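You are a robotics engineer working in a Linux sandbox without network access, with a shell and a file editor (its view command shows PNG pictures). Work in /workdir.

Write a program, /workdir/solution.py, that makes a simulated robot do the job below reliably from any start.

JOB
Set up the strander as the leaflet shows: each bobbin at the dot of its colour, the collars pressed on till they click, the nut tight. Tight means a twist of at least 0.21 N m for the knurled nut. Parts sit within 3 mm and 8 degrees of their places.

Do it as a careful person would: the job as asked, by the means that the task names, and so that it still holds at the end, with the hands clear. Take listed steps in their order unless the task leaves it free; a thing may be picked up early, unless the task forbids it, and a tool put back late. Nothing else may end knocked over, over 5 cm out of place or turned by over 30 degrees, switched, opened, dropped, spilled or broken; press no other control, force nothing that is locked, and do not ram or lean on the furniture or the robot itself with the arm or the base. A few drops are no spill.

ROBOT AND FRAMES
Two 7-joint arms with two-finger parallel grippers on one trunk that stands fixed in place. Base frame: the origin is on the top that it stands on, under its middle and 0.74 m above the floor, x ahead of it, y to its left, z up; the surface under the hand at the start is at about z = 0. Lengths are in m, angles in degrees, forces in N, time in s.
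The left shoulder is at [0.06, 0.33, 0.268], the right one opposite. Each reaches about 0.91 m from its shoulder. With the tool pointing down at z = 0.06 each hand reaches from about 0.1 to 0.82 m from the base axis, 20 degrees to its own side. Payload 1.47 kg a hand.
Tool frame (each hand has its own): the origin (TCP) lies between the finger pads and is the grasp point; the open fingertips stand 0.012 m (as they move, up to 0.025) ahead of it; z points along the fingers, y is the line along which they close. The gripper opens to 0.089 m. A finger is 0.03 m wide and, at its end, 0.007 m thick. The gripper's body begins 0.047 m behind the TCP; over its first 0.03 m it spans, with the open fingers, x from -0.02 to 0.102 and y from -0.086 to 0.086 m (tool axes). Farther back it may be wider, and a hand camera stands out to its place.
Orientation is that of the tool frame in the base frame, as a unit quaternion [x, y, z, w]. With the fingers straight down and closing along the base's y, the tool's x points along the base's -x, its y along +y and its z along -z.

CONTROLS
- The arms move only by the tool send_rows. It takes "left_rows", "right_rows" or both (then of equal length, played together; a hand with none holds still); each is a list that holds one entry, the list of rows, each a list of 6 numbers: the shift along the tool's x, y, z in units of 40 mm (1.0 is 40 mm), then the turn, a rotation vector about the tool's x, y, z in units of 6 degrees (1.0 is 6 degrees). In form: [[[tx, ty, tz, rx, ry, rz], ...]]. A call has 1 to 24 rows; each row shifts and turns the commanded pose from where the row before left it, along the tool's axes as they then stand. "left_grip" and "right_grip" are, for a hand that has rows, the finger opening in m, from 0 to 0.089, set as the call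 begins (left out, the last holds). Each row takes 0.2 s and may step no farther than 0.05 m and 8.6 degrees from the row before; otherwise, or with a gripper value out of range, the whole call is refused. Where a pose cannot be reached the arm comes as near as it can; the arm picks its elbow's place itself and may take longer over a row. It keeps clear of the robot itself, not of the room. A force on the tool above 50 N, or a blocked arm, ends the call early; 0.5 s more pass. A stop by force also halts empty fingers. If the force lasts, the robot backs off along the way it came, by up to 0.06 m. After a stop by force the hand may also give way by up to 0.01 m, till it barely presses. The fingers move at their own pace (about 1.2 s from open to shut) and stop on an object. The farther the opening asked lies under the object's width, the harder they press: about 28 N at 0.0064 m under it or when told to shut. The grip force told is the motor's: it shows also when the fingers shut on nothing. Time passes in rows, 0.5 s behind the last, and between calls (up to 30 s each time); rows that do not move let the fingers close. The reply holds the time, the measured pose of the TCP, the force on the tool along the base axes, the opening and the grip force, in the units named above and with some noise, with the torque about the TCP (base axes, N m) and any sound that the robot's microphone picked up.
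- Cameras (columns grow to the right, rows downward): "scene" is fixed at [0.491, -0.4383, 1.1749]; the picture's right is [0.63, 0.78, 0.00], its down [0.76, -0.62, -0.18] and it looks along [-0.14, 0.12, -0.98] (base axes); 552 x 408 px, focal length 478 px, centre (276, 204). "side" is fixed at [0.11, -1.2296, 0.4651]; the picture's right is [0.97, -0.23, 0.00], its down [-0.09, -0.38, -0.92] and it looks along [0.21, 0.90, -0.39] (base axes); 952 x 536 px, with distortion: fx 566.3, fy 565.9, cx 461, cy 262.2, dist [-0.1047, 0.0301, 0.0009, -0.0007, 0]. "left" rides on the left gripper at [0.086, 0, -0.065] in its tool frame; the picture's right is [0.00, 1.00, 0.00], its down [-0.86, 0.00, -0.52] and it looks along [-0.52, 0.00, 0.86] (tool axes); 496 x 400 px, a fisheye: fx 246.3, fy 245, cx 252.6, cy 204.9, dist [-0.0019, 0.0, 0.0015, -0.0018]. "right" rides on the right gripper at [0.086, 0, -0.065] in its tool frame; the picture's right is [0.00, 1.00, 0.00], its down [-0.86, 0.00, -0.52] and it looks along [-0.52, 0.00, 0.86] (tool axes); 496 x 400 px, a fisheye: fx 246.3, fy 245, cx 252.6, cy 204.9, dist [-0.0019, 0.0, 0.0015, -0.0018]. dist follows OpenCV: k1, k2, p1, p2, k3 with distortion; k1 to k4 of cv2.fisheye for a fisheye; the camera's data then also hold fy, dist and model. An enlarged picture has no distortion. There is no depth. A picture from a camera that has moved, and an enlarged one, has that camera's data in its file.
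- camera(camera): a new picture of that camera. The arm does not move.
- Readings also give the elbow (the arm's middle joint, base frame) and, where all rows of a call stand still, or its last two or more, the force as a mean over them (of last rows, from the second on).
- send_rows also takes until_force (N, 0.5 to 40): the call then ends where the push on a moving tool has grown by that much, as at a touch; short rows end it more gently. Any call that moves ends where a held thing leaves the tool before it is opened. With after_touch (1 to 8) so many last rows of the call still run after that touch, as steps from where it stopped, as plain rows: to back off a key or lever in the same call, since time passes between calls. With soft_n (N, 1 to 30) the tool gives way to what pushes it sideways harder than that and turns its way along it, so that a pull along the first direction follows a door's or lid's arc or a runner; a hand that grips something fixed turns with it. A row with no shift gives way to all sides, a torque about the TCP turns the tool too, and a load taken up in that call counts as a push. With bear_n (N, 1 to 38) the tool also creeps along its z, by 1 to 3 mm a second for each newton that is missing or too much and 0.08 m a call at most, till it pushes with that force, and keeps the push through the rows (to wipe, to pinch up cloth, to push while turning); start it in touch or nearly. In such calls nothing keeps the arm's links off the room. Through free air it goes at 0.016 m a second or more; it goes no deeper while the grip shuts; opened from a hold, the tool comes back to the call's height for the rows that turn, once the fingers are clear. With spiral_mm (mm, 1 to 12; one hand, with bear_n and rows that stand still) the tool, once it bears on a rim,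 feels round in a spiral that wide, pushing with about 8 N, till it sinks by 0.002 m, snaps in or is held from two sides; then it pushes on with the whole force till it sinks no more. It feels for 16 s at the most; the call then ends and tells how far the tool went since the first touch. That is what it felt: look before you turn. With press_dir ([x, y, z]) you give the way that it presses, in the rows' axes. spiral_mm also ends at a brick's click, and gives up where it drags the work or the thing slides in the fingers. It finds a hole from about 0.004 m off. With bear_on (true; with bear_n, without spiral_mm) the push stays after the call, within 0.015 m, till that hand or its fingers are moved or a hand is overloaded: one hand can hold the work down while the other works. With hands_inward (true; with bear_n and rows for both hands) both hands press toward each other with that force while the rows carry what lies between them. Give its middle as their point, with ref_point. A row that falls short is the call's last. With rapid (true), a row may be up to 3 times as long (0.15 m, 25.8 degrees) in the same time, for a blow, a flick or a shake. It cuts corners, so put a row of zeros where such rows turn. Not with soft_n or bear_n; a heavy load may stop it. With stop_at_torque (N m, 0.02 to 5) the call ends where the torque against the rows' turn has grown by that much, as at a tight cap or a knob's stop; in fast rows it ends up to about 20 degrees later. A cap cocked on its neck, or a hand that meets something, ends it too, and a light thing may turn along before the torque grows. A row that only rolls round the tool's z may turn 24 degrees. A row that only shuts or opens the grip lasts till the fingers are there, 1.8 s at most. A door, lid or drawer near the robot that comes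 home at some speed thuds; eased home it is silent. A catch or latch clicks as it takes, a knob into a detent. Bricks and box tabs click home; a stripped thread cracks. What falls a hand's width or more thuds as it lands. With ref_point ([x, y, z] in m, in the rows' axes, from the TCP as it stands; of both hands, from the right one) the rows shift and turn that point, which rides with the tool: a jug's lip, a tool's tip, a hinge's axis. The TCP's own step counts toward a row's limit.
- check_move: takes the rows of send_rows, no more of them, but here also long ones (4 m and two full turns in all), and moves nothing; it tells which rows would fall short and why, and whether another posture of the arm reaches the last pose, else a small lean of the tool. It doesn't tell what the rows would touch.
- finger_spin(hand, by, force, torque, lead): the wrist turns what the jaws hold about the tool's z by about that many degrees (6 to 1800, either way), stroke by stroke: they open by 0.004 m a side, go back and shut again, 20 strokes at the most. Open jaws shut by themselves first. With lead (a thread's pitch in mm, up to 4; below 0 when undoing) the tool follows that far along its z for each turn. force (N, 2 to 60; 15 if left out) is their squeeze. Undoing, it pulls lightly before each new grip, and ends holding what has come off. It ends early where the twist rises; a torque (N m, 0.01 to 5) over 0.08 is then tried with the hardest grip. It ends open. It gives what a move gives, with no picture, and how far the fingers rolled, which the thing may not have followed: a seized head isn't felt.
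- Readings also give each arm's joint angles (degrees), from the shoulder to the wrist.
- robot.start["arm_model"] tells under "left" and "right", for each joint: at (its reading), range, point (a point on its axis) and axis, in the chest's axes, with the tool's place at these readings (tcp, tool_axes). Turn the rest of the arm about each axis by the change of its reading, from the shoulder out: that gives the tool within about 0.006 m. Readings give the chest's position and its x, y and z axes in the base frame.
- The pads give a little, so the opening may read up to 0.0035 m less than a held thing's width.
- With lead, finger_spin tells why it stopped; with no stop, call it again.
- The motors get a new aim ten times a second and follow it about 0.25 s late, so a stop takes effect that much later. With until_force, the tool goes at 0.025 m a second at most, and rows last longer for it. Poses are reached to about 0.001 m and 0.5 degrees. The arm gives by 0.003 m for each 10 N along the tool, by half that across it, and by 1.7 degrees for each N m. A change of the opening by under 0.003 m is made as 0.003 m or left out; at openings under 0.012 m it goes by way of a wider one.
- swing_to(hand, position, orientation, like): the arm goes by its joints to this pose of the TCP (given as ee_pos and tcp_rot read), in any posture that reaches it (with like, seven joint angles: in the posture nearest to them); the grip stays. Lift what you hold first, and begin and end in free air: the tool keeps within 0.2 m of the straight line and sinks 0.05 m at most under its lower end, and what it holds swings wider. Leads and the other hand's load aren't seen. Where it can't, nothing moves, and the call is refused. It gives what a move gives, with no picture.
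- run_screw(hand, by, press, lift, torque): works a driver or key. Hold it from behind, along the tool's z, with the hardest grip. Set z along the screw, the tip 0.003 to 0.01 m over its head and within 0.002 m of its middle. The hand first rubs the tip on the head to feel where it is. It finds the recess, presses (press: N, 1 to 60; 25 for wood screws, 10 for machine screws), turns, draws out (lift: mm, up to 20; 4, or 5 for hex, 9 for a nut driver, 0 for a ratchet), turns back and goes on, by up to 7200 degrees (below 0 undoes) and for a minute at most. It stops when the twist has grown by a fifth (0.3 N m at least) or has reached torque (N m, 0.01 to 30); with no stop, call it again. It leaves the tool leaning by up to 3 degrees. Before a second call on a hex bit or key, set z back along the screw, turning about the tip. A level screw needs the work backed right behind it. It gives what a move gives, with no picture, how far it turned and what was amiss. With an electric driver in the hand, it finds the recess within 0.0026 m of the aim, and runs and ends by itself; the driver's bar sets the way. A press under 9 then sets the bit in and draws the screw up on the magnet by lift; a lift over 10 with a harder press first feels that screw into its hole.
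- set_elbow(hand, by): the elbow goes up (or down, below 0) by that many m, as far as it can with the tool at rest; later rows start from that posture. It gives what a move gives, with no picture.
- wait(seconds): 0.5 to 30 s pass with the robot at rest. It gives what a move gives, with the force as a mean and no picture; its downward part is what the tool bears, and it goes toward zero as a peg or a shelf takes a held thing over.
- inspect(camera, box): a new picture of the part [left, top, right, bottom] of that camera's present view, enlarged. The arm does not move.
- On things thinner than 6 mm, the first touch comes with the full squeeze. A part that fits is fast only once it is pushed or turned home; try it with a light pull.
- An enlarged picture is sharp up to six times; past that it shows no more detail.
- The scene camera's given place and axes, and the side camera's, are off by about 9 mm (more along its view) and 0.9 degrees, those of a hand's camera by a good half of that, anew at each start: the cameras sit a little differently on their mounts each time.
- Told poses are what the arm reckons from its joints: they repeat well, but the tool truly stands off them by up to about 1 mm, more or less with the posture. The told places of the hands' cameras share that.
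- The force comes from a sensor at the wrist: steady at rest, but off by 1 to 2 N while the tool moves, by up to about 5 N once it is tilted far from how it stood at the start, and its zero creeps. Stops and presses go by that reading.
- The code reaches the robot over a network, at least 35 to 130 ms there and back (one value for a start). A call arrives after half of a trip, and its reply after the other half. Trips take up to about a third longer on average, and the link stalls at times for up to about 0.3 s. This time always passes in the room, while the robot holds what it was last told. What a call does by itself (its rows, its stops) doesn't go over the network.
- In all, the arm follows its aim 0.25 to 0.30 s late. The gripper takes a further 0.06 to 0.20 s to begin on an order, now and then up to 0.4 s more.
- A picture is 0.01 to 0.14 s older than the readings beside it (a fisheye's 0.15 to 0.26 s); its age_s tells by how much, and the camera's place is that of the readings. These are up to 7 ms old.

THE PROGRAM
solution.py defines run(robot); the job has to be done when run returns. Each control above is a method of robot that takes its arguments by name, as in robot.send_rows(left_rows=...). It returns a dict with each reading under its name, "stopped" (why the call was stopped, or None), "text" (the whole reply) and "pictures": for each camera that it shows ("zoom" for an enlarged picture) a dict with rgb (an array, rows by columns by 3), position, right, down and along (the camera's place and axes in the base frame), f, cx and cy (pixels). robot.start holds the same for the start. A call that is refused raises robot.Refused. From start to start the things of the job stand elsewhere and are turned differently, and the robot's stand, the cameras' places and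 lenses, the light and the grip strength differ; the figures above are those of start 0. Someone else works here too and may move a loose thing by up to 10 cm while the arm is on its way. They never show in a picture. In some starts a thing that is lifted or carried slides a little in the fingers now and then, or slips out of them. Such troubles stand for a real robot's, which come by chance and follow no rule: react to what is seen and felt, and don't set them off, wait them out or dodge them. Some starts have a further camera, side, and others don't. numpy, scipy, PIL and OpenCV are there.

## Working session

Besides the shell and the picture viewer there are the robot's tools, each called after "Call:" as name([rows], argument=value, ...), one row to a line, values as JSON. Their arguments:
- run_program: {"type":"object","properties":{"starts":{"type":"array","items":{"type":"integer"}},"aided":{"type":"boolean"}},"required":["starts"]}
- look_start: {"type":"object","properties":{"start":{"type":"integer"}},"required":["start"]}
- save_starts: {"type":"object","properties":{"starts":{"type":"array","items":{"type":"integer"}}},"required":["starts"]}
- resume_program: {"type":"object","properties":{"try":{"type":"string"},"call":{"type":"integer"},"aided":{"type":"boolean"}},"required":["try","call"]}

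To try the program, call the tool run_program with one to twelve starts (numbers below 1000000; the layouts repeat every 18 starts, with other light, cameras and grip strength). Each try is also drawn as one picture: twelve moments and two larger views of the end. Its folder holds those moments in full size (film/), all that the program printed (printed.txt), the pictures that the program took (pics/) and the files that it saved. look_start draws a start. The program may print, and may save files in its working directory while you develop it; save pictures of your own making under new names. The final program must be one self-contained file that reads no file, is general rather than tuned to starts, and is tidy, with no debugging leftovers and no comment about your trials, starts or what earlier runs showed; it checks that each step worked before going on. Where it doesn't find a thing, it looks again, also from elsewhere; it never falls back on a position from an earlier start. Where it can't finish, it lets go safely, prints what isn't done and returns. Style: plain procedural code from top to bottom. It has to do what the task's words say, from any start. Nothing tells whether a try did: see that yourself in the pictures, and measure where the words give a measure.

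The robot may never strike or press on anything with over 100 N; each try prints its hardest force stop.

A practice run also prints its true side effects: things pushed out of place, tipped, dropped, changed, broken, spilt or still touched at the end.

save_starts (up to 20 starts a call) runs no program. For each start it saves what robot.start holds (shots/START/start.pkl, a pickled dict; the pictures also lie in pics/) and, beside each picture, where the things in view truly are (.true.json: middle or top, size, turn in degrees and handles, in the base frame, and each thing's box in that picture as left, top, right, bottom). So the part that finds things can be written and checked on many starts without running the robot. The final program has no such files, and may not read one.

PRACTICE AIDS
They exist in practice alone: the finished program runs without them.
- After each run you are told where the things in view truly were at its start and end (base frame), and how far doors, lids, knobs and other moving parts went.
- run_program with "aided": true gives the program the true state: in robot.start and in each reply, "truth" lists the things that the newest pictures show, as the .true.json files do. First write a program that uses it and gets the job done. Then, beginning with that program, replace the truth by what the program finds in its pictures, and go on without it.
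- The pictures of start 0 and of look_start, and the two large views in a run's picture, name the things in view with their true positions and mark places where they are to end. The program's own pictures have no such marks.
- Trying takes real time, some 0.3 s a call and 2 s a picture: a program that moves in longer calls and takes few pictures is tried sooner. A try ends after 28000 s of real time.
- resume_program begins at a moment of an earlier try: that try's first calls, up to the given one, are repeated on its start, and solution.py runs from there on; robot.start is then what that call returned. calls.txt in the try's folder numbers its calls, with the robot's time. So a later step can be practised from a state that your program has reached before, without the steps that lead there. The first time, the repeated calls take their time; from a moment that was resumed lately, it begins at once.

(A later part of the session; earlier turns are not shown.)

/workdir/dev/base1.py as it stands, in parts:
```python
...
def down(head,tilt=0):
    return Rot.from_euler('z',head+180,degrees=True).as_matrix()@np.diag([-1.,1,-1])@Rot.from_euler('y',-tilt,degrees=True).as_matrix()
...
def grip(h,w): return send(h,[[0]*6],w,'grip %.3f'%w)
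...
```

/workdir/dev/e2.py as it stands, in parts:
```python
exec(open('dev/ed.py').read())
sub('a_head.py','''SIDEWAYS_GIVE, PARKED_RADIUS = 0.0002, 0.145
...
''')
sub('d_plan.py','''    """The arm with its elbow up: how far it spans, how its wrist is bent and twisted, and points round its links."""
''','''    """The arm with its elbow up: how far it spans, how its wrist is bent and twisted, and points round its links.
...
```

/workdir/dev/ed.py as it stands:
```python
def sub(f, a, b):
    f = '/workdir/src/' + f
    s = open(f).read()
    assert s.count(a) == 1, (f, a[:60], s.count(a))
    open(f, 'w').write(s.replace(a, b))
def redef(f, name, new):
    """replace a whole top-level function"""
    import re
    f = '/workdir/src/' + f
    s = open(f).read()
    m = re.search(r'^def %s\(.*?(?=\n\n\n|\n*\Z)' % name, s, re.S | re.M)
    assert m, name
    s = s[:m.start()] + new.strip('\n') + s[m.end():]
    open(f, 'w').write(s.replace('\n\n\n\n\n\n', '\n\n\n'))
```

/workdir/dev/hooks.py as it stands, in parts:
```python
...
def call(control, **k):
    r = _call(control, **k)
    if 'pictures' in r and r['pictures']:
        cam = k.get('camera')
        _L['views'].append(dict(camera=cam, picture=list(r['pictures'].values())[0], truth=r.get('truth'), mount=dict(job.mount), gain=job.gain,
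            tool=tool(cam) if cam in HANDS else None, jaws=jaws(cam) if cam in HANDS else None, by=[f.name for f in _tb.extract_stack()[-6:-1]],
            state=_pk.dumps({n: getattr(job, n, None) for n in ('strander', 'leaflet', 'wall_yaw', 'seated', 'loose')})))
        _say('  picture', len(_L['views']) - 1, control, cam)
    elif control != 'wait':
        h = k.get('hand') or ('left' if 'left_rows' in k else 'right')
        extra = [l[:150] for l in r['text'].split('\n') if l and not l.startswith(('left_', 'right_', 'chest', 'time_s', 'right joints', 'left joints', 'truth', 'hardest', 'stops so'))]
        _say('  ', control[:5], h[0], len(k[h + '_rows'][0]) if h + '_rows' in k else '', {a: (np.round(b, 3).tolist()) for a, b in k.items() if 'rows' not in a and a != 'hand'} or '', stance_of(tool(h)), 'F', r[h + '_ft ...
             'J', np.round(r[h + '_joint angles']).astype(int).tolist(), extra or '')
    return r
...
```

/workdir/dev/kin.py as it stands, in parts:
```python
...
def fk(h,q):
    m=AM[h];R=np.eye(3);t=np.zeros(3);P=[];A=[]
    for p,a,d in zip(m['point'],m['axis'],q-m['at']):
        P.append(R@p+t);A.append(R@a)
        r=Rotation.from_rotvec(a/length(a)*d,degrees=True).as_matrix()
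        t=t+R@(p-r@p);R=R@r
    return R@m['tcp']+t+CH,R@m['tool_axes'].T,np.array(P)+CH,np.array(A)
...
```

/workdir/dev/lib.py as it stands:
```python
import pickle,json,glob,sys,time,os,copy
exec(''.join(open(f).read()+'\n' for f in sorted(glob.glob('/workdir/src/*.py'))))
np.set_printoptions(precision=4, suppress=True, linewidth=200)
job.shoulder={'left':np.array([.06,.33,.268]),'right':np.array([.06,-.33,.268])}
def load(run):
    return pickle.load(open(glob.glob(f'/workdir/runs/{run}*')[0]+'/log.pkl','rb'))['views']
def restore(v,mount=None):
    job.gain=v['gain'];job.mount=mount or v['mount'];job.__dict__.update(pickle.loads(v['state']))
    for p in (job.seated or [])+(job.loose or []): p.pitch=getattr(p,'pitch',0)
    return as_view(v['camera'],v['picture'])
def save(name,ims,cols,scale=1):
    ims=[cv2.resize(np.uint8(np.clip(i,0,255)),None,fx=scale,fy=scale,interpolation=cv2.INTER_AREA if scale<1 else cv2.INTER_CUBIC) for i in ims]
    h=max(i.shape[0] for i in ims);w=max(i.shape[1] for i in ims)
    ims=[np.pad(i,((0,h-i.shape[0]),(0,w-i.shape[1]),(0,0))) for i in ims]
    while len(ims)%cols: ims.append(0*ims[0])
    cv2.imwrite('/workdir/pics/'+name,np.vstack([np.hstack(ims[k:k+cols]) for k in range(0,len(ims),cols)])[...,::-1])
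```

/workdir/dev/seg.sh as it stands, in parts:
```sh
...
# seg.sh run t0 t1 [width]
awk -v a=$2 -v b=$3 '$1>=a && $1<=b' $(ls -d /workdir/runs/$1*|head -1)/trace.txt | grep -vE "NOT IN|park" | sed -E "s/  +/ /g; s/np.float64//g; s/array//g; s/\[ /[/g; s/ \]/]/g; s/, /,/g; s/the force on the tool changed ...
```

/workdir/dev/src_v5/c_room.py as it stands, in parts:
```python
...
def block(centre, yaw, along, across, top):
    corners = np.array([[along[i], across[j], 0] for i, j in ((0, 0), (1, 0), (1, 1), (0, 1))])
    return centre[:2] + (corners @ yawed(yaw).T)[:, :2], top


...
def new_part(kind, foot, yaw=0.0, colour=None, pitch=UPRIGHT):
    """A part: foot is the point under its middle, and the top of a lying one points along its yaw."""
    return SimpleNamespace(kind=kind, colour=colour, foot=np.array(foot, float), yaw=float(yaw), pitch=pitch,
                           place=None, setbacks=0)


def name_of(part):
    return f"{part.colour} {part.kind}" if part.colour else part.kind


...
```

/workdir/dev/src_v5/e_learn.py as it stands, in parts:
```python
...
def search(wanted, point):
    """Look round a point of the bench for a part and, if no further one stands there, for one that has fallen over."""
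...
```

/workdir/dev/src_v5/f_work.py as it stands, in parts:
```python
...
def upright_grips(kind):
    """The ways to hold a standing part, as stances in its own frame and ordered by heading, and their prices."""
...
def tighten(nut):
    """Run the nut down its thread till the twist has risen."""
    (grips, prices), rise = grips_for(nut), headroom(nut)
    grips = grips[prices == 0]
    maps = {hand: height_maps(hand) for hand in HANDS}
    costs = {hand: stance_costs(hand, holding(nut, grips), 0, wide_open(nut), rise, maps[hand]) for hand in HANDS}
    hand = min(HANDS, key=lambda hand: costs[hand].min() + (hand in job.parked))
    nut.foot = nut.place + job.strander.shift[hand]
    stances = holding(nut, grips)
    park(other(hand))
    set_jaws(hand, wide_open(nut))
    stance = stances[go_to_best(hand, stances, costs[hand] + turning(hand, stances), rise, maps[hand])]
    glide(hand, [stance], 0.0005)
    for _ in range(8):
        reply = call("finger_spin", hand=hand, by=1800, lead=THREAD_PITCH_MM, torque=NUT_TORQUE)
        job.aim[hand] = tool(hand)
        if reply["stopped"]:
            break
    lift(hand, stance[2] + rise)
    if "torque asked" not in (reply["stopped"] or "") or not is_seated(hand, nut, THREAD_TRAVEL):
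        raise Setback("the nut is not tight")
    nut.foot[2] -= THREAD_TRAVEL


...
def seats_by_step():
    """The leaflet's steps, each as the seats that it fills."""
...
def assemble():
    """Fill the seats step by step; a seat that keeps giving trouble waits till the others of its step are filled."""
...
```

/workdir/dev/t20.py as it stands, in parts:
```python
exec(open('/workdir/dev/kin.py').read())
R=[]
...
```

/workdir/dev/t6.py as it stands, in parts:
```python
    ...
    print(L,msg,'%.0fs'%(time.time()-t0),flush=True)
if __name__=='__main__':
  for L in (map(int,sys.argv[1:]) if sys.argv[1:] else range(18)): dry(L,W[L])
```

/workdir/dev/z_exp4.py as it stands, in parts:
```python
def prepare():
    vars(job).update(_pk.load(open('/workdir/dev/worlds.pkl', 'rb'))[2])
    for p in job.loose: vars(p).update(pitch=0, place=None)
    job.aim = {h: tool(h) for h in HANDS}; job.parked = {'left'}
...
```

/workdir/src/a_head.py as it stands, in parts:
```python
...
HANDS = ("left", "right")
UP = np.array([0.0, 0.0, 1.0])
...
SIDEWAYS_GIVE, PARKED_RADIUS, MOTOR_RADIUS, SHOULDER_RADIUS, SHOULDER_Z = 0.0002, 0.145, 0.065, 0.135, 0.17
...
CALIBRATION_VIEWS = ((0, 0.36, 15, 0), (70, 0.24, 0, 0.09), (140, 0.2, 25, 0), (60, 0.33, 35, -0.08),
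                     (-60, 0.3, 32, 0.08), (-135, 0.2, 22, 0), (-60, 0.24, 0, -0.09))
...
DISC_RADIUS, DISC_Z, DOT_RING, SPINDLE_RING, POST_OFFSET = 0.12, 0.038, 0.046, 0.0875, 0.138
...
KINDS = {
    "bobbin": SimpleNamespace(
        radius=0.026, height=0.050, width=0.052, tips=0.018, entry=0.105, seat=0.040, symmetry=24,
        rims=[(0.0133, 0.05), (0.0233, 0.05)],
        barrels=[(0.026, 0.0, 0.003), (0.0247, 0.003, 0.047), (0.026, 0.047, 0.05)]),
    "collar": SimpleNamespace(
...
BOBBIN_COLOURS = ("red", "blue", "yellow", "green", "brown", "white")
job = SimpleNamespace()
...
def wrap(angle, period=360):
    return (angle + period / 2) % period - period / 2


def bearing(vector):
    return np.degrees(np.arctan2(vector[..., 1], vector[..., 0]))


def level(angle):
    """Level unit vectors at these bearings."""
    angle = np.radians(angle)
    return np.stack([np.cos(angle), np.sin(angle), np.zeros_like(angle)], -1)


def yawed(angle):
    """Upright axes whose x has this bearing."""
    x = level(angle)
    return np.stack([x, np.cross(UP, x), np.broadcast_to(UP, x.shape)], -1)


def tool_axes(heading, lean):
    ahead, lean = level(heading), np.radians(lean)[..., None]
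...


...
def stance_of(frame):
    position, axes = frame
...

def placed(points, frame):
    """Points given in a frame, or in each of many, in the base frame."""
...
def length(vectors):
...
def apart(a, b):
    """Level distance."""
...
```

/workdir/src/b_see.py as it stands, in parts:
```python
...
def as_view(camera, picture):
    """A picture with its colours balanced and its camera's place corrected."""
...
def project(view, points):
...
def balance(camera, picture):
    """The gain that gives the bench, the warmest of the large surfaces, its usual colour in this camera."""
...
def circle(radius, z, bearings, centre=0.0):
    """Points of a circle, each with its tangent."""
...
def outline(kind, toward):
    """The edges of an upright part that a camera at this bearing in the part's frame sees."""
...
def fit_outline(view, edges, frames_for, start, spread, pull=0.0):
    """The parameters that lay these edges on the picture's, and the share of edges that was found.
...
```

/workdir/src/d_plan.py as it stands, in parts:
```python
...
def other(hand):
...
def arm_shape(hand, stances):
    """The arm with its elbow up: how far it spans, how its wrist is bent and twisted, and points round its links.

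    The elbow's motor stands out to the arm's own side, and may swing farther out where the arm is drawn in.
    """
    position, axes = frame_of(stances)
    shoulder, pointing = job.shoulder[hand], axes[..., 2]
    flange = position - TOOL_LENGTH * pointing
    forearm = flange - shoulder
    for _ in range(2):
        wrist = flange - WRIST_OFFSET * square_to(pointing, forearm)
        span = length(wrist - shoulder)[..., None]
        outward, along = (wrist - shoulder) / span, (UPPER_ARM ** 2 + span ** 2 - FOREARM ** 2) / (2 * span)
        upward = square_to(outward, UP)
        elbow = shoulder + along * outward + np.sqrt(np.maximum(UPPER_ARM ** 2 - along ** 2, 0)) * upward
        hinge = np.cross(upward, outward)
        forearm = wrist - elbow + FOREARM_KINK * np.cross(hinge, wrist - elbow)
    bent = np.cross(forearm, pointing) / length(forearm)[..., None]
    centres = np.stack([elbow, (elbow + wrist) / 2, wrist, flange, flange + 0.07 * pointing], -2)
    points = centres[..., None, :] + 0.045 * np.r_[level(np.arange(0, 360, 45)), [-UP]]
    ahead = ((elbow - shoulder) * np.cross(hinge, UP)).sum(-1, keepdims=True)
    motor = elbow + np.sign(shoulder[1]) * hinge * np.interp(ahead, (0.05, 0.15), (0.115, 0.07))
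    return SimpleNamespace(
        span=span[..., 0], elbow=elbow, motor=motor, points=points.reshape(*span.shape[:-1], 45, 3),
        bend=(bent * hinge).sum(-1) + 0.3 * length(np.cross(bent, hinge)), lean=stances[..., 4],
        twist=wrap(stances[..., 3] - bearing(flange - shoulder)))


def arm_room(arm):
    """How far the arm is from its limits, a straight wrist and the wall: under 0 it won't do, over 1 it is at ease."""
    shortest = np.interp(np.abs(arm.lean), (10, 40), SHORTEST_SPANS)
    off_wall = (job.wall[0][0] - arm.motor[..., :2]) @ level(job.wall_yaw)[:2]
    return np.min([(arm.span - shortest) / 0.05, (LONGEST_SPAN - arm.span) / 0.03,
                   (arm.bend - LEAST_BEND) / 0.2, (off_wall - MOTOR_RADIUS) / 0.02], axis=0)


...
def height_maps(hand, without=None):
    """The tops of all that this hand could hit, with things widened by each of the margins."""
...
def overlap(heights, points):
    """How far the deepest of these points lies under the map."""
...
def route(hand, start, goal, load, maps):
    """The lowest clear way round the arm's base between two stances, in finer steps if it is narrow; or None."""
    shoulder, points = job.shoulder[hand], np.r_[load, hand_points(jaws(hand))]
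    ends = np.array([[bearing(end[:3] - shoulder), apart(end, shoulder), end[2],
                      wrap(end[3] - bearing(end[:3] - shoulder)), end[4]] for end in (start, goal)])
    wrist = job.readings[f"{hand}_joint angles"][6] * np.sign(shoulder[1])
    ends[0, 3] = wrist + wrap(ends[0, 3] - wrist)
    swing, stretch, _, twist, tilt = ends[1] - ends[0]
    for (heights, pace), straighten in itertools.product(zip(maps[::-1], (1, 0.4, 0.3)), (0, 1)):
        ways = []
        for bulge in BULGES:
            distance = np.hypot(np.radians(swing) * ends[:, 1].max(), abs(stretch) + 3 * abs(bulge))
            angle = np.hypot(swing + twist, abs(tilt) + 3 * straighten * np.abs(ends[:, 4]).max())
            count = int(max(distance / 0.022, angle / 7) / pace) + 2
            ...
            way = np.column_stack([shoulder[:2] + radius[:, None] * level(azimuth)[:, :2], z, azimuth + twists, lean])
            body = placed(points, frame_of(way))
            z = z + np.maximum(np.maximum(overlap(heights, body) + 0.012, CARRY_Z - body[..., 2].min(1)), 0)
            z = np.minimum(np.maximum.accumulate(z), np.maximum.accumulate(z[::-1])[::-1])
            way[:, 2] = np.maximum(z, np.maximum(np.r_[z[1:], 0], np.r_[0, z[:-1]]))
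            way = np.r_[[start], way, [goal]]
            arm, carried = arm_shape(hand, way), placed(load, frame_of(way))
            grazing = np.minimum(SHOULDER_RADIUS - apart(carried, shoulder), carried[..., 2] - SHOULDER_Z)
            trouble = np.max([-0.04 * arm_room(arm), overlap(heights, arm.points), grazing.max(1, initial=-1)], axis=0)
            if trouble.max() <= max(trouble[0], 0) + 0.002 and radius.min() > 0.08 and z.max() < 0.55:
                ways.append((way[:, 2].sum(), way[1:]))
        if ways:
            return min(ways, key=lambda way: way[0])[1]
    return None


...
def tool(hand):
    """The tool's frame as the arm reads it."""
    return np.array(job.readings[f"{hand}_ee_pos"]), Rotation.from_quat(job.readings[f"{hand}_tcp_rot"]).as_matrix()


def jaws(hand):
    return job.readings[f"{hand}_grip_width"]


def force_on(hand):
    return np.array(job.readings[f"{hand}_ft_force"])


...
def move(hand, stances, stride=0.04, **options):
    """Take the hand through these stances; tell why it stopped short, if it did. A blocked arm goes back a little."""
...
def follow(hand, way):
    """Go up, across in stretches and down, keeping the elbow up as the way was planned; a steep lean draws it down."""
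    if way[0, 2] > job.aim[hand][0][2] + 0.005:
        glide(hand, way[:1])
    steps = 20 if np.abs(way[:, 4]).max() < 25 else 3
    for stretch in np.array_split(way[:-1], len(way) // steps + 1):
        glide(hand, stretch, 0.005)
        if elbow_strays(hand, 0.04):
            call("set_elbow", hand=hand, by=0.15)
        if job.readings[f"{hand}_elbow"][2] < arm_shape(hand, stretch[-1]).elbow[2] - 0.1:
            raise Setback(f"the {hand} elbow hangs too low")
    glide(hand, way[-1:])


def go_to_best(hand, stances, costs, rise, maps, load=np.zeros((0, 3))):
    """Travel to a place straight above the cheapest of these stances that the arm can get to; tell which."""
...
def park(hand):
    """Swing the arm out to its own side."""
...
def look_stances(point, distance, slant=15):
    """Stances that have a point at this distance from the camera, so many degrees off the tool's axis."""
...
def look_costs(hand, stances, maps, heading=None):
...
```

```bash
cd /workdir && cat > dev/mock.py <<'E'
"""kinematic stand-in: real planning and motion code, perception and contact stubbed"""
exec(open('/workdir/dev/kin.py').read())
W=pickle.load(open('/workdir/dev/worlds.pkl','rb'))
def ik(h,q,g,ga,its=3):
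    for it in range(its):
        p,R,P,A=fk(h,q)
        e=np.r_[g-p,0.3*Rotation.from_matrix(ga@R.T).as_rotvec()]
        J=np.r_[np.cross(A,p-P).T,0.3*A.T]
        q=q+np.degrees(J.T@np.linalg.solve(J@J.T+1e-4*np.eye(6),e))
    return q
class Mock:
    class Refused(Exception): pass
    def __init__(s,start):
        s.start=start;s.q={h:np.array(start[h+'_joint angles'],float) for h in HANDS};s.w={h:0.089 for h in HANDS}
        s.aim={h:(np.array(start[h+'_ee_pos']),Rotation.from_quat(start[h+'_tcp_rot']).as_matrix()) for h in HANDS}
        s.t=0;s.gap=[];s.tag='start'
        s.g0={h:s.wallgap(h) for h in HANDS}
    def wallgap(s,h):
        p,R,P,A=fk(h,s.q[h]); m=P[3]+np.sign(job.shoulder[h][1])*A[3]*0.082
        return 0.467-(m-job.strander.centre)@level(job.wall_yaw)-0.045
    def reply(s,**k):
        r=dict(time_s=s.t,stopped=None,text='')
        for h in HANDS:
            r.update({h+'_ee_pos':s.aim[h][0],h+'_tcp_rot':Rotation.from_matrix(s.aim[h][1]).as_quat(),h+'_grip_width':s.w[h],
                      h+'_joint angles':s.q[h],h+'_elbow':fk(h,s.q[h])[2][3],h+'_ft_force':np.zeros(3)})
        return r|k
    def send_rows(s,**k):
        h='left' if 'left_rows' in k else 'right'
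        if h+'_grip' in k: s.w[h]=k[h+'_grip']+(0.008 if sys._getframe(4).f_code.co_name=='take' and k[h+'_grip']<s.w[h] and sys._getframe(4).f_locals.get('stance') is not None else 0)
        for row in k[h+'_rows'][0]:
            if not any(row): continue
            p,R=s.aim[h];s.aim[h]=(p+R@np.array(row[:3])*0.04,R@Rotation.from_rotvec(np.array(row[3:])*6,degrees=True).as_matrix())
            s.q[h]=ik(h,s.q[h],*s.aim[h],2);s.t+=0.2;s.gap.append((s.wallgap(h),h,s.tag,s.q[h].round()))
        return s.reply(text='snap')
    def check_move(s,**k): return dict(text='')
    def wait(s,**k): return s.reply()
    def set_elbow(s,hand,by):
        for _ in range(150):
            q=s.q[hand];p,R,P,A=fk(hand,q)
            if length(P[3]-arm_shape(hand,stance_of(s.aim[hand])).elbow)<0.042: break
            J=np.r_[np.cross(A,p-P).T,0.3*A.T];n=np.linalg.svd(J)[2][-1]
            up=np.cross(A[:3],P[3]-P[:3])[:,2]@n[:3]
            s.q[hand]=ik(hand,q+3*n*np.sign(up),*s.aim[hand],1)
        return s.reply()
    def swing_to(s,hand,position,orientation,like):
        s.aim[hand]=(np.array(position),Rotation.from_quat(orientation).as_matrix());s.q[hand]=ik(hand,np.array(like,float),*s.aim[hand],20);return s.reply()
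    def finger_spin(s,**k): return s.reply(stopped='torque asked')
take_picture=lambda *a:None
def note_parts(view,centre): job.loose=[copy.copy(p) for p in job.loose]
def measure(hand,part,spread): return np.r_[part.foot,part.yaw]
def check_grip(): pass
def is_seated(hand,seat,sunk=0): return not (seat.setbacks and sys._getframe(1).f_code.co_name=='<genexpr>')
def lower(hand,home,force=5):
    b=stance_of(job.aim[hand]);b[2]=home[2];move(hand,[b]);return 0
def prepare():
    for hand in HANDS: job.aim[hand]=tool(hand)
    for hand in sorted(HANDS, key=lambda hand: apart(job.shoulder[hand], job.strander.centre)):
        park(other(hand));n=0
        for twist, distance, slant, sideways in CALIBRATION_VIEWS:
            maps = height_maps(hand)
            stances = look_stances(job.strander.centre + DISC_Z * UP, distance, slant)
            stances[:, :3] += sideways * level(stances[:, 3] + 90)
            costs = look_costs(hand, stances, maps) + np.abs(wrap(stances[:, 3] - bearing(job.strander.centre - job.shoulder[hand])) - twist) / 20
            try: go_to_best(hand, stances, costs, 0, maps);n+=1
            except Setback: pass
        if n<6: print('  views',hand,n)
    job.steps=seats_by_step()
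_mount=mount
def mount(seat):
    job.robot.tag=name_of(seat);return _mount(seat)
def go(n,wall=None,tweak=None):
    global spindles_by_colour
    world=copy.deepcopy(W[n%18]);[vars(p).update(pitch=0,place=None,setbacks=0) for p in world['loose']]
    vars(job).update(world);job.strander.shift={h:np.zeros(3) for h in HANDS}
    if wall: job.wall=block(job.strander.centre,job.wall_yaw,(wall,2),(-2,2),2.0)
    spindles_by_colour=lambda:dict(zip(BOBBIN_COLOURS,np.random.default_rng(n).permutation(6)))
    r=Mock(pickle.load(open(f'/workdir/shots/{n}/start.pkl','rb')))
    vars(job).update(robot=r,mishaps=(Setback,),readings=r.reply(),random=np.random.default_rng(0),aim={},parked=set(),snags=[],seated=[],held=None,steps=None)
    t0=time.time()
    try: prepare();assemble();[park(h) for h in HANDS]
    except Setback as e: print('  GAVE UP',r.tag,e)
    g=min(r.gap,key=lambda g:g[0]-min(r.g0[g[1]],0)*(g[2]=='start'))
    print(n,n%18,'wall',wall,'start gap %.3f'%min(r.g0.values()),'least %.3f'%g[0],g[1:],'%.0fs'%(time.time()-t0),flush=True)
if __name__=='__main__':
    for a in sys.argv[1:]:
        n,*w=a.split(':');go(int(n),float(w[0]) if w else None)
E
export OMP_NUM_THREADS=1; timeout 560 python3 dev/mock.py 15:0.467 33:0.467 51:0.425 2013:0.425 > /tmp/a0.txt 2>&1 & timeout 560 python3 dev/mock.py 2049:0.445 2067:0.467 2085:0.445 7 > /tmp/a1.txt 2>&1; wait; cat /tmp/a0.txt /tmp/a1.txt | cut -c1-220
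```

```text
  views right 0
Trying again: the right hand finds no way.
Trying again: the right hand finds no way.
Trying again: the right hand finds no way.
Trying again: the right hand finds no way.
Trying again: the right hand finds no way.
Trying again: the right hand finds no way.
Trying again: the right hand finds no way.
Trying again: the right hand finds no way.
Trying again: the right hand finds no way.
Trying again: the right hand finds no way.
Traceback (most recent call last):
  File "/workdir/dev/mock.py", line 86, in <module>
    n,*w=a.split(':');go(int(n),float(w[0]) if w else None)
                      ~~^^^^^^^^^^^^^^^^^^^^^^^^^^^^^^^^^^^
  File "/workdir/dev/mock.py", line 80, in go
    try: prepare();assemble();[park(h) for h in HANDS]
                   ~~~~~~~~^^
  File "<string>", line 1647, in assemble
  File "/workdir/dev/mock.py", line 70, in mount
    job.robot.tag=name_of(seat);return _mount(seat)
                                       ~~~~~~^^^^^^
  File "<string>", line 1588, in mount
  File "<string>", line 1571, in fill
  File "<string>", line 1308, in find
  File "<string>", line 1139, in examine
  File "<string>", line 978, in close_up
AttributeError: 'types.SimpleNamespace' object has no attribute 'lens'
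2049 15 wall 0.445 start gap 0.007 least 0.007 ('right', 'start', array([  16.,  -35.,    2.,  112.,    1.,  103., -162.])) 10s
2067 15 wall 0.467 start gap 0.007 least 0.007 ('right', 'start', array([  18.,  -34.,    4.,  121.,    2.,   92., -159.])) 11s
2085 15 wall 0.445 start gap 0.007 least 0.007 ('right', 'start', array([  16.,  -35.,    3.,  116.,    2.,   99., -161.])) 12s
7 7 wall None start gap 0.643 least 0.457 ('left', 'collar', array([ 49.,  52.,  15.,  75., -15.,  55.,   7.])) 11s
```

```bash
cd /workdir && cat > dev/t21.py <<'E'
__name__='x'
exec(open('/workdir/dev/mock.py').read())
_ar=arm_room;cnt=[0]
def arm_room(arm):
    r=_ar(arm)
    if sys._getframe(1).f_code.co_name=='route' and sys._getframe(1).f_locals['hand']=='right' and cnt[0]<8:
        cnt[0]+=1;L=sys._getframe(1).f_locals
        print(L['bulge'],L['way'][[0,1,-1]].round(2).tolist(),'\n',r.round(2),'\n',overlap(L['heights'],arm.points).round(2)[:12])
    if cnt[0]>=8: sys.exit()
    return r
go(15,0.467)
E
python3 dev/t21.py | cut -c1-250
```

```text
0 [[0.42, -0.34, 0.39, 180.0, 0.0], [0.42, -0.34, 0.39, -180.0, 0.0], [0.56, -0.02, 0.32, 30.0, 0.0]] 
 [-0.79 -0.79 -0.86 -0.9  -0.94 -0.95 -0.96 -0.94 -0.92 -0.88 -0.82 -0.75 -0.66 -0.55 -0.44 -0.3  -0.15  0.07  0.4   0.75  1.11  1.48  1.86  2.25  2.66  2.86  2.7   2.55  2.39  2.22  2.06  1.89  1.73
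  1.76] 
 [-0.19 -0.19 -0.19 -0.19 -0.19 -0.19 -0.19 -0.19 -0.19 -0.19 -0.19 -0.19]
-0.05 [[0.42, -0.34, 0.39, 180.0, 0.0], [0.42, -0.34, 0.39, -180.0, 0.0], [0.56, -0.02, 0.32, 30.0, 0.0]] 
 [-0.79 -0.79 -0.85 -0.9  -0.95 -0.99 -1.03 -1.05 -1.07 -1.08 -1.08 -1.07 -1.04 -1.   -0.95 -0.87 -0.78 -0.66 -0.52 -0.36 -0.17  0.04  0.28  0.65  1.16  1.7   2.28  2.88  2.93  2.64  2.34  2.04  1.73
  1.76] 
 [-0.19 -0.19 -0.19 -0.19 -0.19 -0.19 -0.19 -0.19 -0.19 -0.19 -0.19 -0.19]
0.05 [[0.42, -0.34, 0.39, 180.0, 0.0], [0.42, -0.34, 0.39, -180.0, 0.0], [0.56, -0.02, 0.32, 30.0, 0.0]] 
 [-0.79 -0.79 -0.86 -0.9  -0.92 -0.91 -0.89 -0.83 -0.76 -0.66 -0.55 -0.32  0.05  0.41  0.79  1.16  1.52  1.89  2.25  2.47  2.35  2.25  2.16  2.08  2.02  1.96  1.91  1.87  1.83  1.8   1.77  1.75  1.73
  1.76] 
 [-0.19 -0.19 -0.19 -0.19 -0.19 -0.19 -0.19 -0.19 -0.19 -0.19 -0.19 -0.19]
-0.1 [[0.42, -0.34, 0.39, 180.0, 0.0], [0.42, -0.34, 0.39, -180.0, 0.0], [0.56, -0.02, 0.32, 30.0, 0.0]] 
 [-0.79 -0.79 -0.85 -0.9  -0.96 -1.03 -1.09 -1.16 -1.23 -1.29 -1.34 -1.39 -1.42 -1.44 -1.45 -1.43 -1.39 -1.32 -1.22 -1.09 -0.93 -0.72 -0.48 -0.2   0.12  0.49  1.06  1.83  2.64  3.06  2.63  2.18  1.73
  1.76] 
 [-0.19 -0.19 -0.18 -0.18 -0.18 -0.18 -0.18 -0.18 -0.18 -0.18 -0.18 -0.23]
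0.1 [[0.42, -0.34, 0.39, 180.0, 0.0], [0.42, -0.34, 0.39, -180.0, 0.0], [0.56, -0.02, 0.32, 30.0, 0.0]] 
 [-0.79 -0.79 -0.86 -0.9  -0.91 -0.88 -0.81 -0.72 -0.44  0.03  0.52  1.01  1.51  2.    1.91  1.71  1.52  1.36  1.23  1.13  1.05  1.    0.97  0.97  0.99  1.04  1.1   1.18  1.27  1.37  1.49  1.61  1.73
  1.76] 
 [-0.19 -0.19 -0.19 -0.19 -0.19 -0.19 -0.19 -0.19 -0.19 -0.18 -0.22 -0.22]
-0.2 [[0.42, -0.34, 0.39, 180.0, 0.0], [0.42, -0.34, 0.39, -180.0, 0.0], [0.56, -0.02, 0.32, 30.0, 0.0]] 
 [-0.79 -0.79 -0.82 -0.87 -0.93 -1.   -1.08 -1.17 -1.27 -1.37 -1.49 -1.6  -1.72 -1.84 -1.96 -2.08 -2.18 -2.29 -2.37 -2.45 -2.51 -2.56 -2.58 -2.58 -2.55 -2.49 -2.41 -2.28 -2.13 -1.93 -1.7  -1.42 -1.11
 -0.75 -0.36  0.08  0.55  1.19  2.13  3.12  2.85  2.3   1.74  1.76] 
 [-0.19 -0.19 -0.18 -0.23 -0.22 -0.22 -0.21 -0.21 -0.21 -0.2  -0.2  -0.2 ]
0.2 [[0.42, -0.34, 0.39, 180.0, 0.0], [0.42, -0.34, 0.39, -180.0, 0.0], [0.56, -0.02, 0.32, 30.0, 0.0]] 
 [-0.79 -0.79 -0.86 -0.89 -0.9  -0.87 -0.82 -0.42  0.13  0.71  1.3   1.62  1.21  0.83  0.46  0.12 -0.19 -0.48 -0.74 -0.97 -1.16 -1.33 -1.46 -1.56 -1.62 -1.65 -1.65 -1.61 -1.54 -1.45 -1.32 -1.17 -0.99
 -0.79 -0.56 -0.32 -0.06  0.22  0.51  0.81  1.11  1.42  1.74  1.76] 
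 [-0.19 -0.19 -0.19 -0.19 -0.19 -0.19 -0.19 -0.18 -0.22 -0.22 -0.34 -0.35]
0 [[0.42, -0.34, 0.39, 180.0, 0.0], [0.42, -0.34, 0.39, -180.0, 0.0], [0.56, -0.02, 0.32, 30.0, 0.0]] 
 [-0.79 -0.79 -0.86 -0.9  -0.94 -0.95 -0.96 -0.94 -0.92 -0.88 -0.82 -0.75 -0.66 -0.55 -0.44 -0.3  -0.15  0.07  0.4   0.75  1.11  1.48  1.86  2.25  2.66  2.86  2.7   2.55  2.39  2.22  2.06  1.89  1.73
  1.76] 
 [-0.19 -0.19 -0.19 -0.19 -0.19 -0.19 -0.19 -0.19 -0.19 -0.19 -0.19 -0.19]
```

```bash
cd /workdir && cat > dev/e3.py <<'E'
exec(open('dev/ed.py').read())
sub('d_plan.py','''            trouble = np.max([-0.04 * arm_room(arm), overlap(heights, arm.points), grazing.max(1, initial=-1)], axis=0)
            if trouble.max() <= max(trouble[0], 0) + 0.002 and radius.min() > 0.08 and z.max() < 0.55:
                ways.append((way[:, 2].sum(), way[1:]))
''','''            trouble = np.c_[-0.04 * arm_room(arm), overlap(heights, arm.points), grazing.max(1, initial=-1)]
            allowed = np.where(trouble[0] > 0, trouble[0] + 0.015, 0.002)
            if (trouble <= allowed).all() and radius.min() > 0.08 and z.max() < 0.55:
                ways.append((way[:, 2].sum() + np.count_nonzero(trouble > 0), way[1:]))
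''')
E
python3 dev/e3.py; sed -i 's/^def check_grip(): pass/def check_grip(): pass\nexamine=lambda p:None/' dev/mock.py; export OMP_NUM_THREADS=1; timeout 560 python3 dev/mock.py 15:0.467 33:0.467 51:0.425 2013:0.425 15:0.425 51:0.467 > /tmp/a0.txt 2>&1 & timeout 560 python3 dev/mock.py 2049:0.445 2067:0.425 2085:0.445 2031:0.467 2031:0.48 7 > /tmp/a1.txt 2>&1; wait; cat /tmp/a0.txt /tmp/a1.txt | uniq -c | cut -c1-220
```

```text
      1 15 15 wall 0.467 start gap 0.168 least -0.003 ('right', 'start', array([-41.,  22.,  66.,  79., -20.,  91., 129.])) 14s
      1 33 15 wall 0.467 start gap 0.005 least 0.005 ('right', 'start', array([  17.,  -36.,    4.,  125.,    2.,   91., -160.])) 14s
      1 51 15 wall 0.425 start gap 0.190 least 0.008 ('right', 'start', array([-42.,  20.,  71.,  80., -19.,  93., 132.])) 12s
      1 2013 15 wall 0.425 start gap 0.005 least 0.005 ('right', 'start', array([  18.,  -35.,    4.,  128.,    2.,   87., -159.])) 12s
      1 15 15 wall 0.425 start gap 0.168 least -0.001 ('right', 'start', array([-42.,  20.,  65.,  81., -18.,  90., 130.])) 14s
      1 51 15 wall 0.467 start gap 0.190 least 0.008 ('right', 'start', array([-42.,  20.,  71.,  80., -19.,  93., 132.])) 15s
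      1 2049 15 wall 0.445 start gap 0.007 least 0.007 ('right', 'start', array([  16.,  -35.,    2.,  112.,    1.,  103., -162.])) 14s
      1 2067 15 wall 0.425 start gap 0.007 least 0.007 ('right', 'start', array([  18.,  -34.,    4.,  121.,    2.,   92., -159.])) 12s
      1 2085 15 wall 0.445 start gap 0.007 least 0.007 ('right', 'start', array([  16.,  -35.,    3.,  116.,    2.,   99., -161.])) 12s
      1 2031 15 wall 0.467 start gap 0.005 least 0.005 ('right', 'start', array([  18.,  -35.,    4.,  126.,    2.,   89., -159.])) 13s
      1 2031 15 wall 0.48 start gap 0.005 least 0.005 ('right', 'start', array([  18.,  -35.,    4.,  126.,    2.,   89., -159.])) 19s
      1 7 7 wall None start gap 0.643 least 0.457 ('left', 'collar', array([ 49.,  52.,  15.,  75., -15.,  55.,   7.])) 14s
```

```bash
cd /workdir && cat > dev/e4.py <<'E'
exec(open('dev/ed.py').read())
sub('d_plan.py','''    return SimpleNamespace(
        span=span[..., 0], elbow=elbow, motor=motor, points=''','''    off_wall = (job.wall[0][0] - motor[..., :2]) @ level(job.wall_yaw)[:2] - MOTOR_RADIUS
    return SimpleNamespace(
        span=span[..., 0], elbow=elbow, off_wall=off_wall, points=''')
sub('d_plan.py','''    off_wall = (job.wall[0][0] - arm.motor[..., :2]) @ level(job.wall_yaw)[:2]
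''','')
sub('d_plan.py','(off_wall - MOTOR_RADIUS) / 0.02]','arm.off_wall / 0.02]')
sub('d_plan.py','''    """Go up, across in stretches and down, keeping the elbow up as the way was planned; a steep lean draws it down."""
''','''    """Go up, across and down, keeping the elbow up; by short stretches near the wall or where a lean draws it down."""
''')
sub('d_plan.py','''    steps = 20 if np.abs(way[:, 4]).max() < 25 else 3
''','''    steps = 20 if np.abs(way[:, 4]).max() < 25 and arm_shape(hand, way).off_wall.min() > 0.08 else 3
''')
E
python3 dev/e4.py; export OMP_NUM_THREADS=1; timeout 560 python3 dev/mock.py 15:0.467 33:0.467 51:0.425 2013:0.425  > /tmp/a0.txt 2>&1 & timeout 560 python3 dev/mock.py 15:0.425 51:0.467 15:0.48 2031:0.48 > /tmp/a1.txt 2>&1; wait; cat /tmp/a0.txt /tmp/a1.txt | uniq -c | cut -c1-220
L=($(ls shots | sort -n)); A=""; B=""; for i in ${!L[@]}; do if (( i%2 )); then A="$A ${L[$i]}"; else B="$B ${L[$i]}"; fi; done; cp -r src /tmp/src_mock; nohup python3 dev/mock.py $A > /tmp/m0.txt 2>&1 & nohup python3 dev/mock.py $B > /tmp/m1.txt 2>&1 &
```

```text
      1 15 15 wall 0.467 start gap 0.168 least 0.029 ('right', 'start', array([-20.,  14.,  36.,  80.,  -8.,  89., 121.])) 16s
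      1 33 15 wall 0.467 start gap 0.005 least 0.005 ('right', 'start', array([  17.,  -36.,    4.,  125.,    2.,   91., -160.])) 19s
      1 51 15 wall 0.425 start gap 0.190 least 0.045 ('right', 'start', array([-12.,   7.,  27.,  83.,  -3.,  91., 128.])) 20s
      1 2013 15 wall 0.425 start gap 0.005 least 0.005 ('right', 'start', array([  18.,  -35.,    4.,  128.,    2.,   87., -159.])) 14s
      1 15 15 wall 0.425 start gap 0.168 least 0.033 ('right', 'start', array([-17.,  11.,  30.,  83.,  -5.,  88., 124.])) 13s
      1 51 15 wall 0.467 start gap 0.190 least 0.020 ('right', 'collar', array([-5., 26.,  0., 60., -0., 94.,  0.])) 16s
      1 15 15 wall 0.48 start gap 0.168 least 0.029 ('right', 'start', array([-20.,  14.,  36.,  80.,  -8.,  89., 121.])) 20s
      1 2031 15 wall 0.48 start gap 0.005 least 0.005 ('right', 'start', array([  18.,  -35.,    4.,  126.,    2.,   89., -159.])) 20s
```

```bash
cd /workdir && cat dev/slips.py; python3 dev/slips.py 0 2>&1 | cut -c1-200 | tail -40; for r in runs/025*; do echo $r; grep -v "^real" $r/printed.txt | cut -c1-170; done
```

```text
import glob,re,sys,numpy as np
for d in sorted(sum((glob.glob(f'/workdir/runs/{r}*') for r in sys.argv[1:]),[])):
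    try: L=open(d+'/trace.txt').read().split('\n')
    except: continue
    t0=0;n=0;name='?'
    for i,l in enumerate(L):
        if re.match(r'\s*[\d.]+ take ',l): t0=float(l.split()[0]);name=l.split("'")[1];n+=1;p0=re.search(r'\[([^\[\]]*)\] F',L[i-1])[1]
        if 'held thing left' in l and 'send_' in l:
            t=float(l.split()[0]);p=np.array(re.search(r'\[([^\[\]]*)\] F',l)[1].split(),float)
            lifting='in take' in L[i+1]
            nxt=[re.search(r"TRUE', (.*)",x)[1] for x in L[i:i+150] if 'pose_in' in x and "TRUE', [(" in x][:1]
            print(d.split('/')[-1],'take#',n+lifting,'(lift)' if lifting else name,'dt %.1f'%(0 if lifting else t-t0),p[:3].round(2),nxt)
013_start7 take# 5 (lift) dt 0.0 [0.28 0.37 0.11] []
016_start2 take# 4 green bobbin dt 0.5 [0.59 0.28 0.11] []
019_start0 take# 16 (lift) dt 0.0 [ 0.45 -0.46  0.1 ] []
019_start13 take# 1 (lift) dt 0.0 [ 0.44 -0.01  0.11] []
019_start13 take# 0 ? dt 202.3 [ 0.44 -0.01  0.11] []
019_start17 take# 3 yellow bobbin dt 2.7 [0.42 0.18 0.12] []
019_start17 take# 6 (lift) dt 0.0 [0.26 0.19 0.11] []
021_start2 take# 2 red bobbin dt 3.5 [0.49 0.31 0.11] ["[('red core bob', [0.457, 0.187, 0.026], 90)])"]
021_start7 take# 2 blue bobbin dt 2.8 [0.12 0.1  0.11] []
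022_start2 take# 3 (lift) dt 0.0 [ 0.36 -0.43  0.1 ] ["[('closing die', [0.364, -0.357, 0.011], 180)])"]
022_start9 take# 3 (lift) dt 0.0 [ 0.24 -0.09  0.1 ] ["[('closing die', [0.257, -0.075, 0.011], 0)])"]
022_start9 take# 6 red bobbin dt 0.5 [0.45 0.42 0.11] ["[('red core bob', [0.443, 0.412, 0.025], 0)])"]
022_start9 take# 8 yellow bobbin dt 1.8 [0.22 0.55 0.11] ["[('yellow core ', [0.253, 0.622, 0.026], 90)])"]
022_start9 take# 11 brown bobbin dt 5.8 [0.12 0.64 0.11] ["[('brown core b', [0.127, 0.66, 0.025], 0)])"]
024_start1 take# 16 die dt 3.4 [ 0.39 -0.57  0.16] ["[('closing die', [0.329, -0.627, 0.011], 180)])"]
024_start13 take# 4 green bobbin dt 6.2 [ 0.44 -0.22  0.17] ["[('green core b', [0.463, -0.189, 0.025], 0)])"]
024_start14 take# 1 red bobbin dt 4.4 [0.41 0.21 0.17] ["[('red core bob', [0.489, 0.212, 0.026], 90)])"]
024_start16 take# 13 (lift) dt 0.0 [ 0.34 -0.03  0.1 ] []
024_start17 take# 4 green bobbin dt 5.4 [ 0.44 -0.01  0.17] ["[('green core b', [0.457, 0.052, 0.025], 0)])"]
024_start4 take# 6 white bobbin dt 0.7 [0.38 0.3  0.11] ["[('white core b', [0.384, 0.248, 0.026], 90)])"]
024_start4 take# 12 collar dt 4.2 [ 0.35 -0.19  0.13] ["[('locking coll', [0.521, -0.132, 0.008], 0)])"]
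024_start4 take# 14 collar dt 3.4 [ 0.31 -0.12  0.26] ["[('locking coll', [0.413, -0.055, 0.008], 0)])"]
024_start9 take# 1 (lift) dt 0.0 [0.44 0.42 0.11] ["[('red core bob', [0.445, 0.417, 0.025], 0)])"]
025_start29 take# 7 (lift) dt 0.0 [0.5  0.15 0.11] ["[('yellow core ', [0.509, 0.139, 0.025], 0)])"]
025_start29 take# 7 (lift) dt 0.0 [0.51 0.14 0.11] ["[('yellow core ', [0.533, 0.15, 0.025], 0)])"]
025_start29 take# 10 white bobbin dt 1.5 [ 0.32 -0.06  0.25] ["[('white core b', [0.321, -0.063, 0.025], 0)])"]
032_start123 take# 18 die dt 4.9 [ 0.28 -0.05  0.15] ["[('closing die', [0.219, -0.093, 0.012], 90)])"]
runs/025_start20
blue bobbin FAILED 208-312 from [-59, 41, 197] to ([-98, -5, 63], 0) ['no hand can get at the blue bobbin', 'no hand can get at the blue bobbin', 'no hand can get at the 
The strander is set up.
runs/025_start24
red bobbin OK 138-246  ['the red bobbin is not where it was']
green bobbin OK 361-408 from [0, -87, 168] to ([0, -88, 65], 0) 
white bobbin FAILED 454-910 from [83, 6, 270] to ([32, 27, 64], 90) ['the white bobbin is not to be found']
The strander is set up.
runs/025_start27
blue bobbin OK 213-543 from [121, 112, 133] to ([234, 108, 26], 90) ['the blue bobbin is not where it was']
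yellow bobbin FAILED 543-717 from [96, -91, 176] to ([110, -201, 26], 90) ['no hand can get at the yellow bobbin', 'no hand can get at the yellow bobbin', 'no hand can ge
The strander is set up.
runs/025_start28
red bobbin OK 144-321 from [97, -42, 241] to ([412, -7, 25], 180) 
yellow bobbin OK 389-515 from [170, -77, 139] to ([225, -138, 25], 180) 
green bobbin OK 515-771 from [35, -111, 168] to ([43, -200, 26], 90) 
brown bobbin OK 771-972 from [107, -63, 170] to ([208, -81, 26], 90) 
collar FAILED 1008-1128 from [-32, 24, 214] to ([-36, 1, 46], 0) ['no hand can get at the collar', 'no hand can get at the collar', 'no hand can get at the collar']
collar FAILED 1128-1185  ['no hand can get at the collar', 'no hand can get at the collar', 'no hand can get at the collar', 'no hand can get at the collar']
collar FAILED 1185-1244  ['no hand can get at the collar', 'no hand can get at the collar', 'no hand can get at the collar', 'no hand can get at the collar']
collar FAILED 1244-1296  ['no hand can get at the collar', 'no hand can get at the collar', 'no hand can get at the collar', 'no hand can get at the collar']
collar FAILED 1296-1354  ['no hand can get at the collar', 'no hand can get at the collar', 'no hand can get at the collar', 'no hand can get at the collar']
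collar FAILED 1354-1416  ['no hand can get at the collar', 'no hand can get at the collar', 'no hand can get at the collar', 'no hand can get at the collar']
plate FAILED 1416-1678 from [-46, -63, 218] to ([-43, -62, 107], 11) ['the plate is not to be found']
The strander is set up.
runs/025_start29
red bobbin OK 151-279 from [112, -65, 229] to ([344, -109, 25], 0) 
blue bobbin OK 279-454 from [153, 102, 121] to ([151, 97, 25], 0) 
yellow bobbin OK 454-720 from [45, -96, 168] to ([121, -96, 26], 90) ['the right hand was stopped in row 2 (right ha', 'the right hand was stopped in row 2 (right ha']
brown bobbin OK 766-897  ['the brown bobbin is not where it was']
white bobbin OK 897-1014  ['the left hand was stopped in row 5 (left hand']
collar OK 1014-1200 from [-49, -86, 156] to ([-46, -82, 46], 0) 
collar OK 1263-1440 from [-97, 45, 173] to ([-100, 46, 98], 0) 
collar FAILED 1539-2468  ['the collar is not to be found']
plate FAILED 2468-2704 from [-88, -117, 185] to ([-79, -125, 31], 30) ['the plate is not to be found']
The strander is set up.
runs/025_start34
blue bobbin FAILED 208-355 from [-13, 43, 226] to ([-28, 26, 64], 90) ['no hand can get at the blue bobbin', 'no hand can get at the blue bobbin', 'no hand can get at the
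The strander is set up.
```

```bash
sleep 560; cat /tmp/m0.txt /tmp/m1.txt | wc -l
```

```text
79
```

```bash
sleep 420; cat /tmp/m0.txt /tmp/m1.txt | grep -c wall; cat /tmp/m0.txt /tmp/m1.txt | awk '/wall/{ if (bad || $9+0<0.03) print prev $0; bad=0; prev="" ; next} {bad=1; prev=prev $0 " | "}' | cut -c1-260
```

```text
135
15 15 wall None start gap 0.168 least 0.029 ('right', 'start', array([-20.,  14.,  36.,  80.,  -8.,  89., 121.])) 15s
33 15 wall None start gap 0.005 least 0.005 ('right', 'start', array([  17.,  -36.,    4.,  125.,    2.,   91., -160.])) 17s
2013 15 wall None start gap 0.005 least 0.005 ('right', 'start', array([  18.,  -35.,    4.,  128.,    2.,   87., -159.])) 14s
2031 15 wall None start gap 0.005 least 0.005 ('right', 'start', array([  18.,  -35.,    4.,  126.,    2.,   89., -159.])) 17s
2049 15 wall None start gap 0.007 least 0.007 ('right', 'start', array([  16.,  -35.,    2.,  112.,    1.,  103., -162.])) 16s
2067 15 wall None start gap 0.007 least 0.007 ('right', 'start', array([  18.,  -34.,    4.,  121.,    2.,   92., -159.])) 15s
2085 15 wall None start gap 0.007 least 0.007 ('right', 'start', array([  16.,  -35.,    3.,  116.,    2.,   99., -161.])) 14s
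```

```bash
cd /workdir && grep -h "check_grip" runs/02[45]*/trace.txt | sed -E 's/np.float64//g' | python3 -c "
import sys,re,collections,numpy as np
D=collections.defaultdict(list);F=collections.defaultdict(list)
for l in sys.stdin:
    m=re.search(r\"\('([a-z ]+)', array\(\[([^\]]*)\]\), ([\d.]+)\",l)
    if m: D[m[1].split()[-1]].append(float(m[3]));F[m[1].split()[-1]].append([float(x) for x in m[2].split(',')])
for k,v in D.items(): print(k,len(v),np.percentile(v,[0,5,50,100]),np.abs(F[k]).max(0))
"; cat > dev/t22.py <<'E'
exec(open('/workdir/dev/lib.py').read())
def pic(f):
    p=json.load(open(f+'.json')); p['rgb']=cv2.imread(f+'.png')[...,::-1]; return p
d='runs/026_start115/pics/'
job.gain={};job.mount={};job.gain={'right':balance('right',pic(d+'000_right'))}
view=as_view('right',pic(d+'980_zoom'))
S=pickle.load(open('shots/0/start.pkl','rb'));l=as_view('right',S['pictures']['right']);p0=np.array(S['right_ee_pos']);a0=Rotation.from_quat(S['right_tcp_rot']).as_matrix()
axes=view.told[1]@(a0.T@l.told[1]).T;position=view.told[0]-axes@(a0.T@(l.told[0]-p0))
print(stance_of((position,axes)))
part=new_part('bridge',[0,0,0]);shape=KINDS['bridge'];G,P=upright_grips('bridge');grip=G[np.argmin(P+np.abs(G[:,4]-stance_of((position,axes))[4]))];print(grip)
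own = axes @ tool_axes(grip[3], grip[4]).T
foot = position - own @ grip[:3]
def frames_for(guesses):
    tipped = Rotation.from_rotvec(np.outer(guesses[:, 2], axes[:, 1]), degrees=True).as_matrix()
    turned = tipped @ own @ yawed(guesses[:, 3])
    slid = guesses[:, :2] @ np.array([-UP, axes[:, 1]])
    return foot + slid + (shape.tips + 0.006) * (own[:, 2] - turned[..., 2]), turned
edges = outline(part.kind, bearing((view.position - foot) @ own));ims=[]
for tip in (0,-12,12,-24,24,-36,36):
    fit,share=fit_outline(view, edges, frames_for, np.array([0,0,tip,0.]), (0.003,0.0005,4,0.3), 0.002);print(tip,fit,share)
    im=view.image.copy()
    for q in project(view,placed(edges[:,0],frames_for(fit[None])))[0]: cv2.circle(im,tuple(np.int32(q)),3,(0,0,255),-1)
    ims.append(im)
save('m.png',ims,4,0.45)
E
python3 dev/t22.py
```

```text
bobbin 93 [0.7   0.754 1.    1.   ] [6.8 1.2 2.8 0. ]
collar 76 [0.68   0.7275 0.8    0.93  ] [1.3 1.3 2.3 0. ]
plate 11 [0.83 0.83 0.87 0.91] [3.9 0.8 0.5 0.2]
nut 11 [0.8   0.835 0.9   0.94 ] [3.  1.1 1.3 0. ]
bridge 11 [0.93  0.935 0.97  0.99 ] [2.4 0.9 0.9 0.3]
die 11 [0.75  0.755 0.78  0.86 ] [0.5 1.  2.  0. ]
[ 0.3241  0.0521  0.2555 89.6125  0.433 ]
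[0.     0.     0.0267 0.     0.    ]
0 [-0.0079 -0.001   1.5637 -0.7681] 0.47333333333333333
-12 [-0.0078 -0.0011  0.7402 -0.5777] 0.4666666666666667
12 [-0.0088 -0.0011  8.3788  0.2717] 0.48
-24 [ -0.0059  -0.0005 -22.0285  -1.1615] 0.4276315789473684
24 [-0.0072 -0.0006 26.0217 -0.1173] 0.6428571428571429
-36 [ -0.0061  -0.0004 -43.404   -0.5231] 0.46853146853146854
36 [-0.0031 -0.0007 39.4451 -0.2456] 0.6815286624203821
```

View /workdir/pics/m.png

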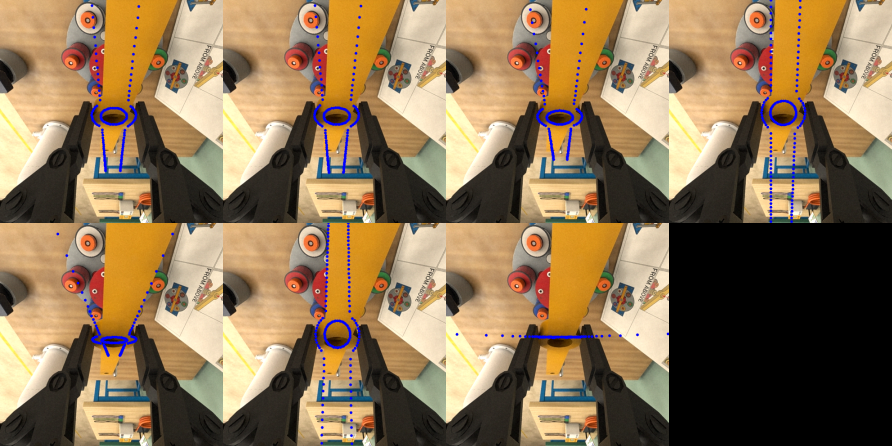

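```bash
cd /workdir && python3 - <<'E'
s=open('dev/t22.py').read()
s=s[:s.index('for tip in')]+'''for tip,yaw in ((0,0),(0,6),(0,-6),(12,0),(-12,0),(12,6),(12,-6),(-12,6)):
    fit,share=fit_outline(view, edges, frames_for, np.array([0,0,tip,yaw*1.]), (0.004,0.0005,6,4), 0.002);print(tip,yaw,fit,share)
    im=view.image.copy()
    for q in project(view,placed(edges[:,0],frames_for(fit[None])))[0]: cv2.circle(im,tuple(np.int32(q)),2,(0,0,255),-1)
    ims.append(im)
save('m.png',ims,4,0.6)
'''
open('dev/t22.py','w').write(s)
E
python3 dev/t22.py
```

```text
[ 0.3241  0.0521  0.2555 89.6125  0.433 ]
[0.     0.     0.0267 0.     0.    ]
0 0 [-0.0096 -0.0012 14.0345 -5.9992] 0.94
0 6 [-0.0098 -0.0008 15.3377 13.3329] 0.6333333333333333
0 -6 [-0.0097 -0.0012 14.028  -6.0042] 0.94
12 0 [-0.0097 -0.0012 14.0414 -5.9988] 0.94
-12 0 [-0.0077 -0.001   1.0095 -5.1981] 0.5666666666666667
12 6 [-0.0097 -0.0012 14.1354 -5.9609] 0.9403973509933775
12 -6 [-0.0096 -0.0012 13.9985 -5.9985] 0.9337748344370861
-12 6 [-0.0074 -0.0008 -3.4213 16.1624] 0.5827814569536424
```

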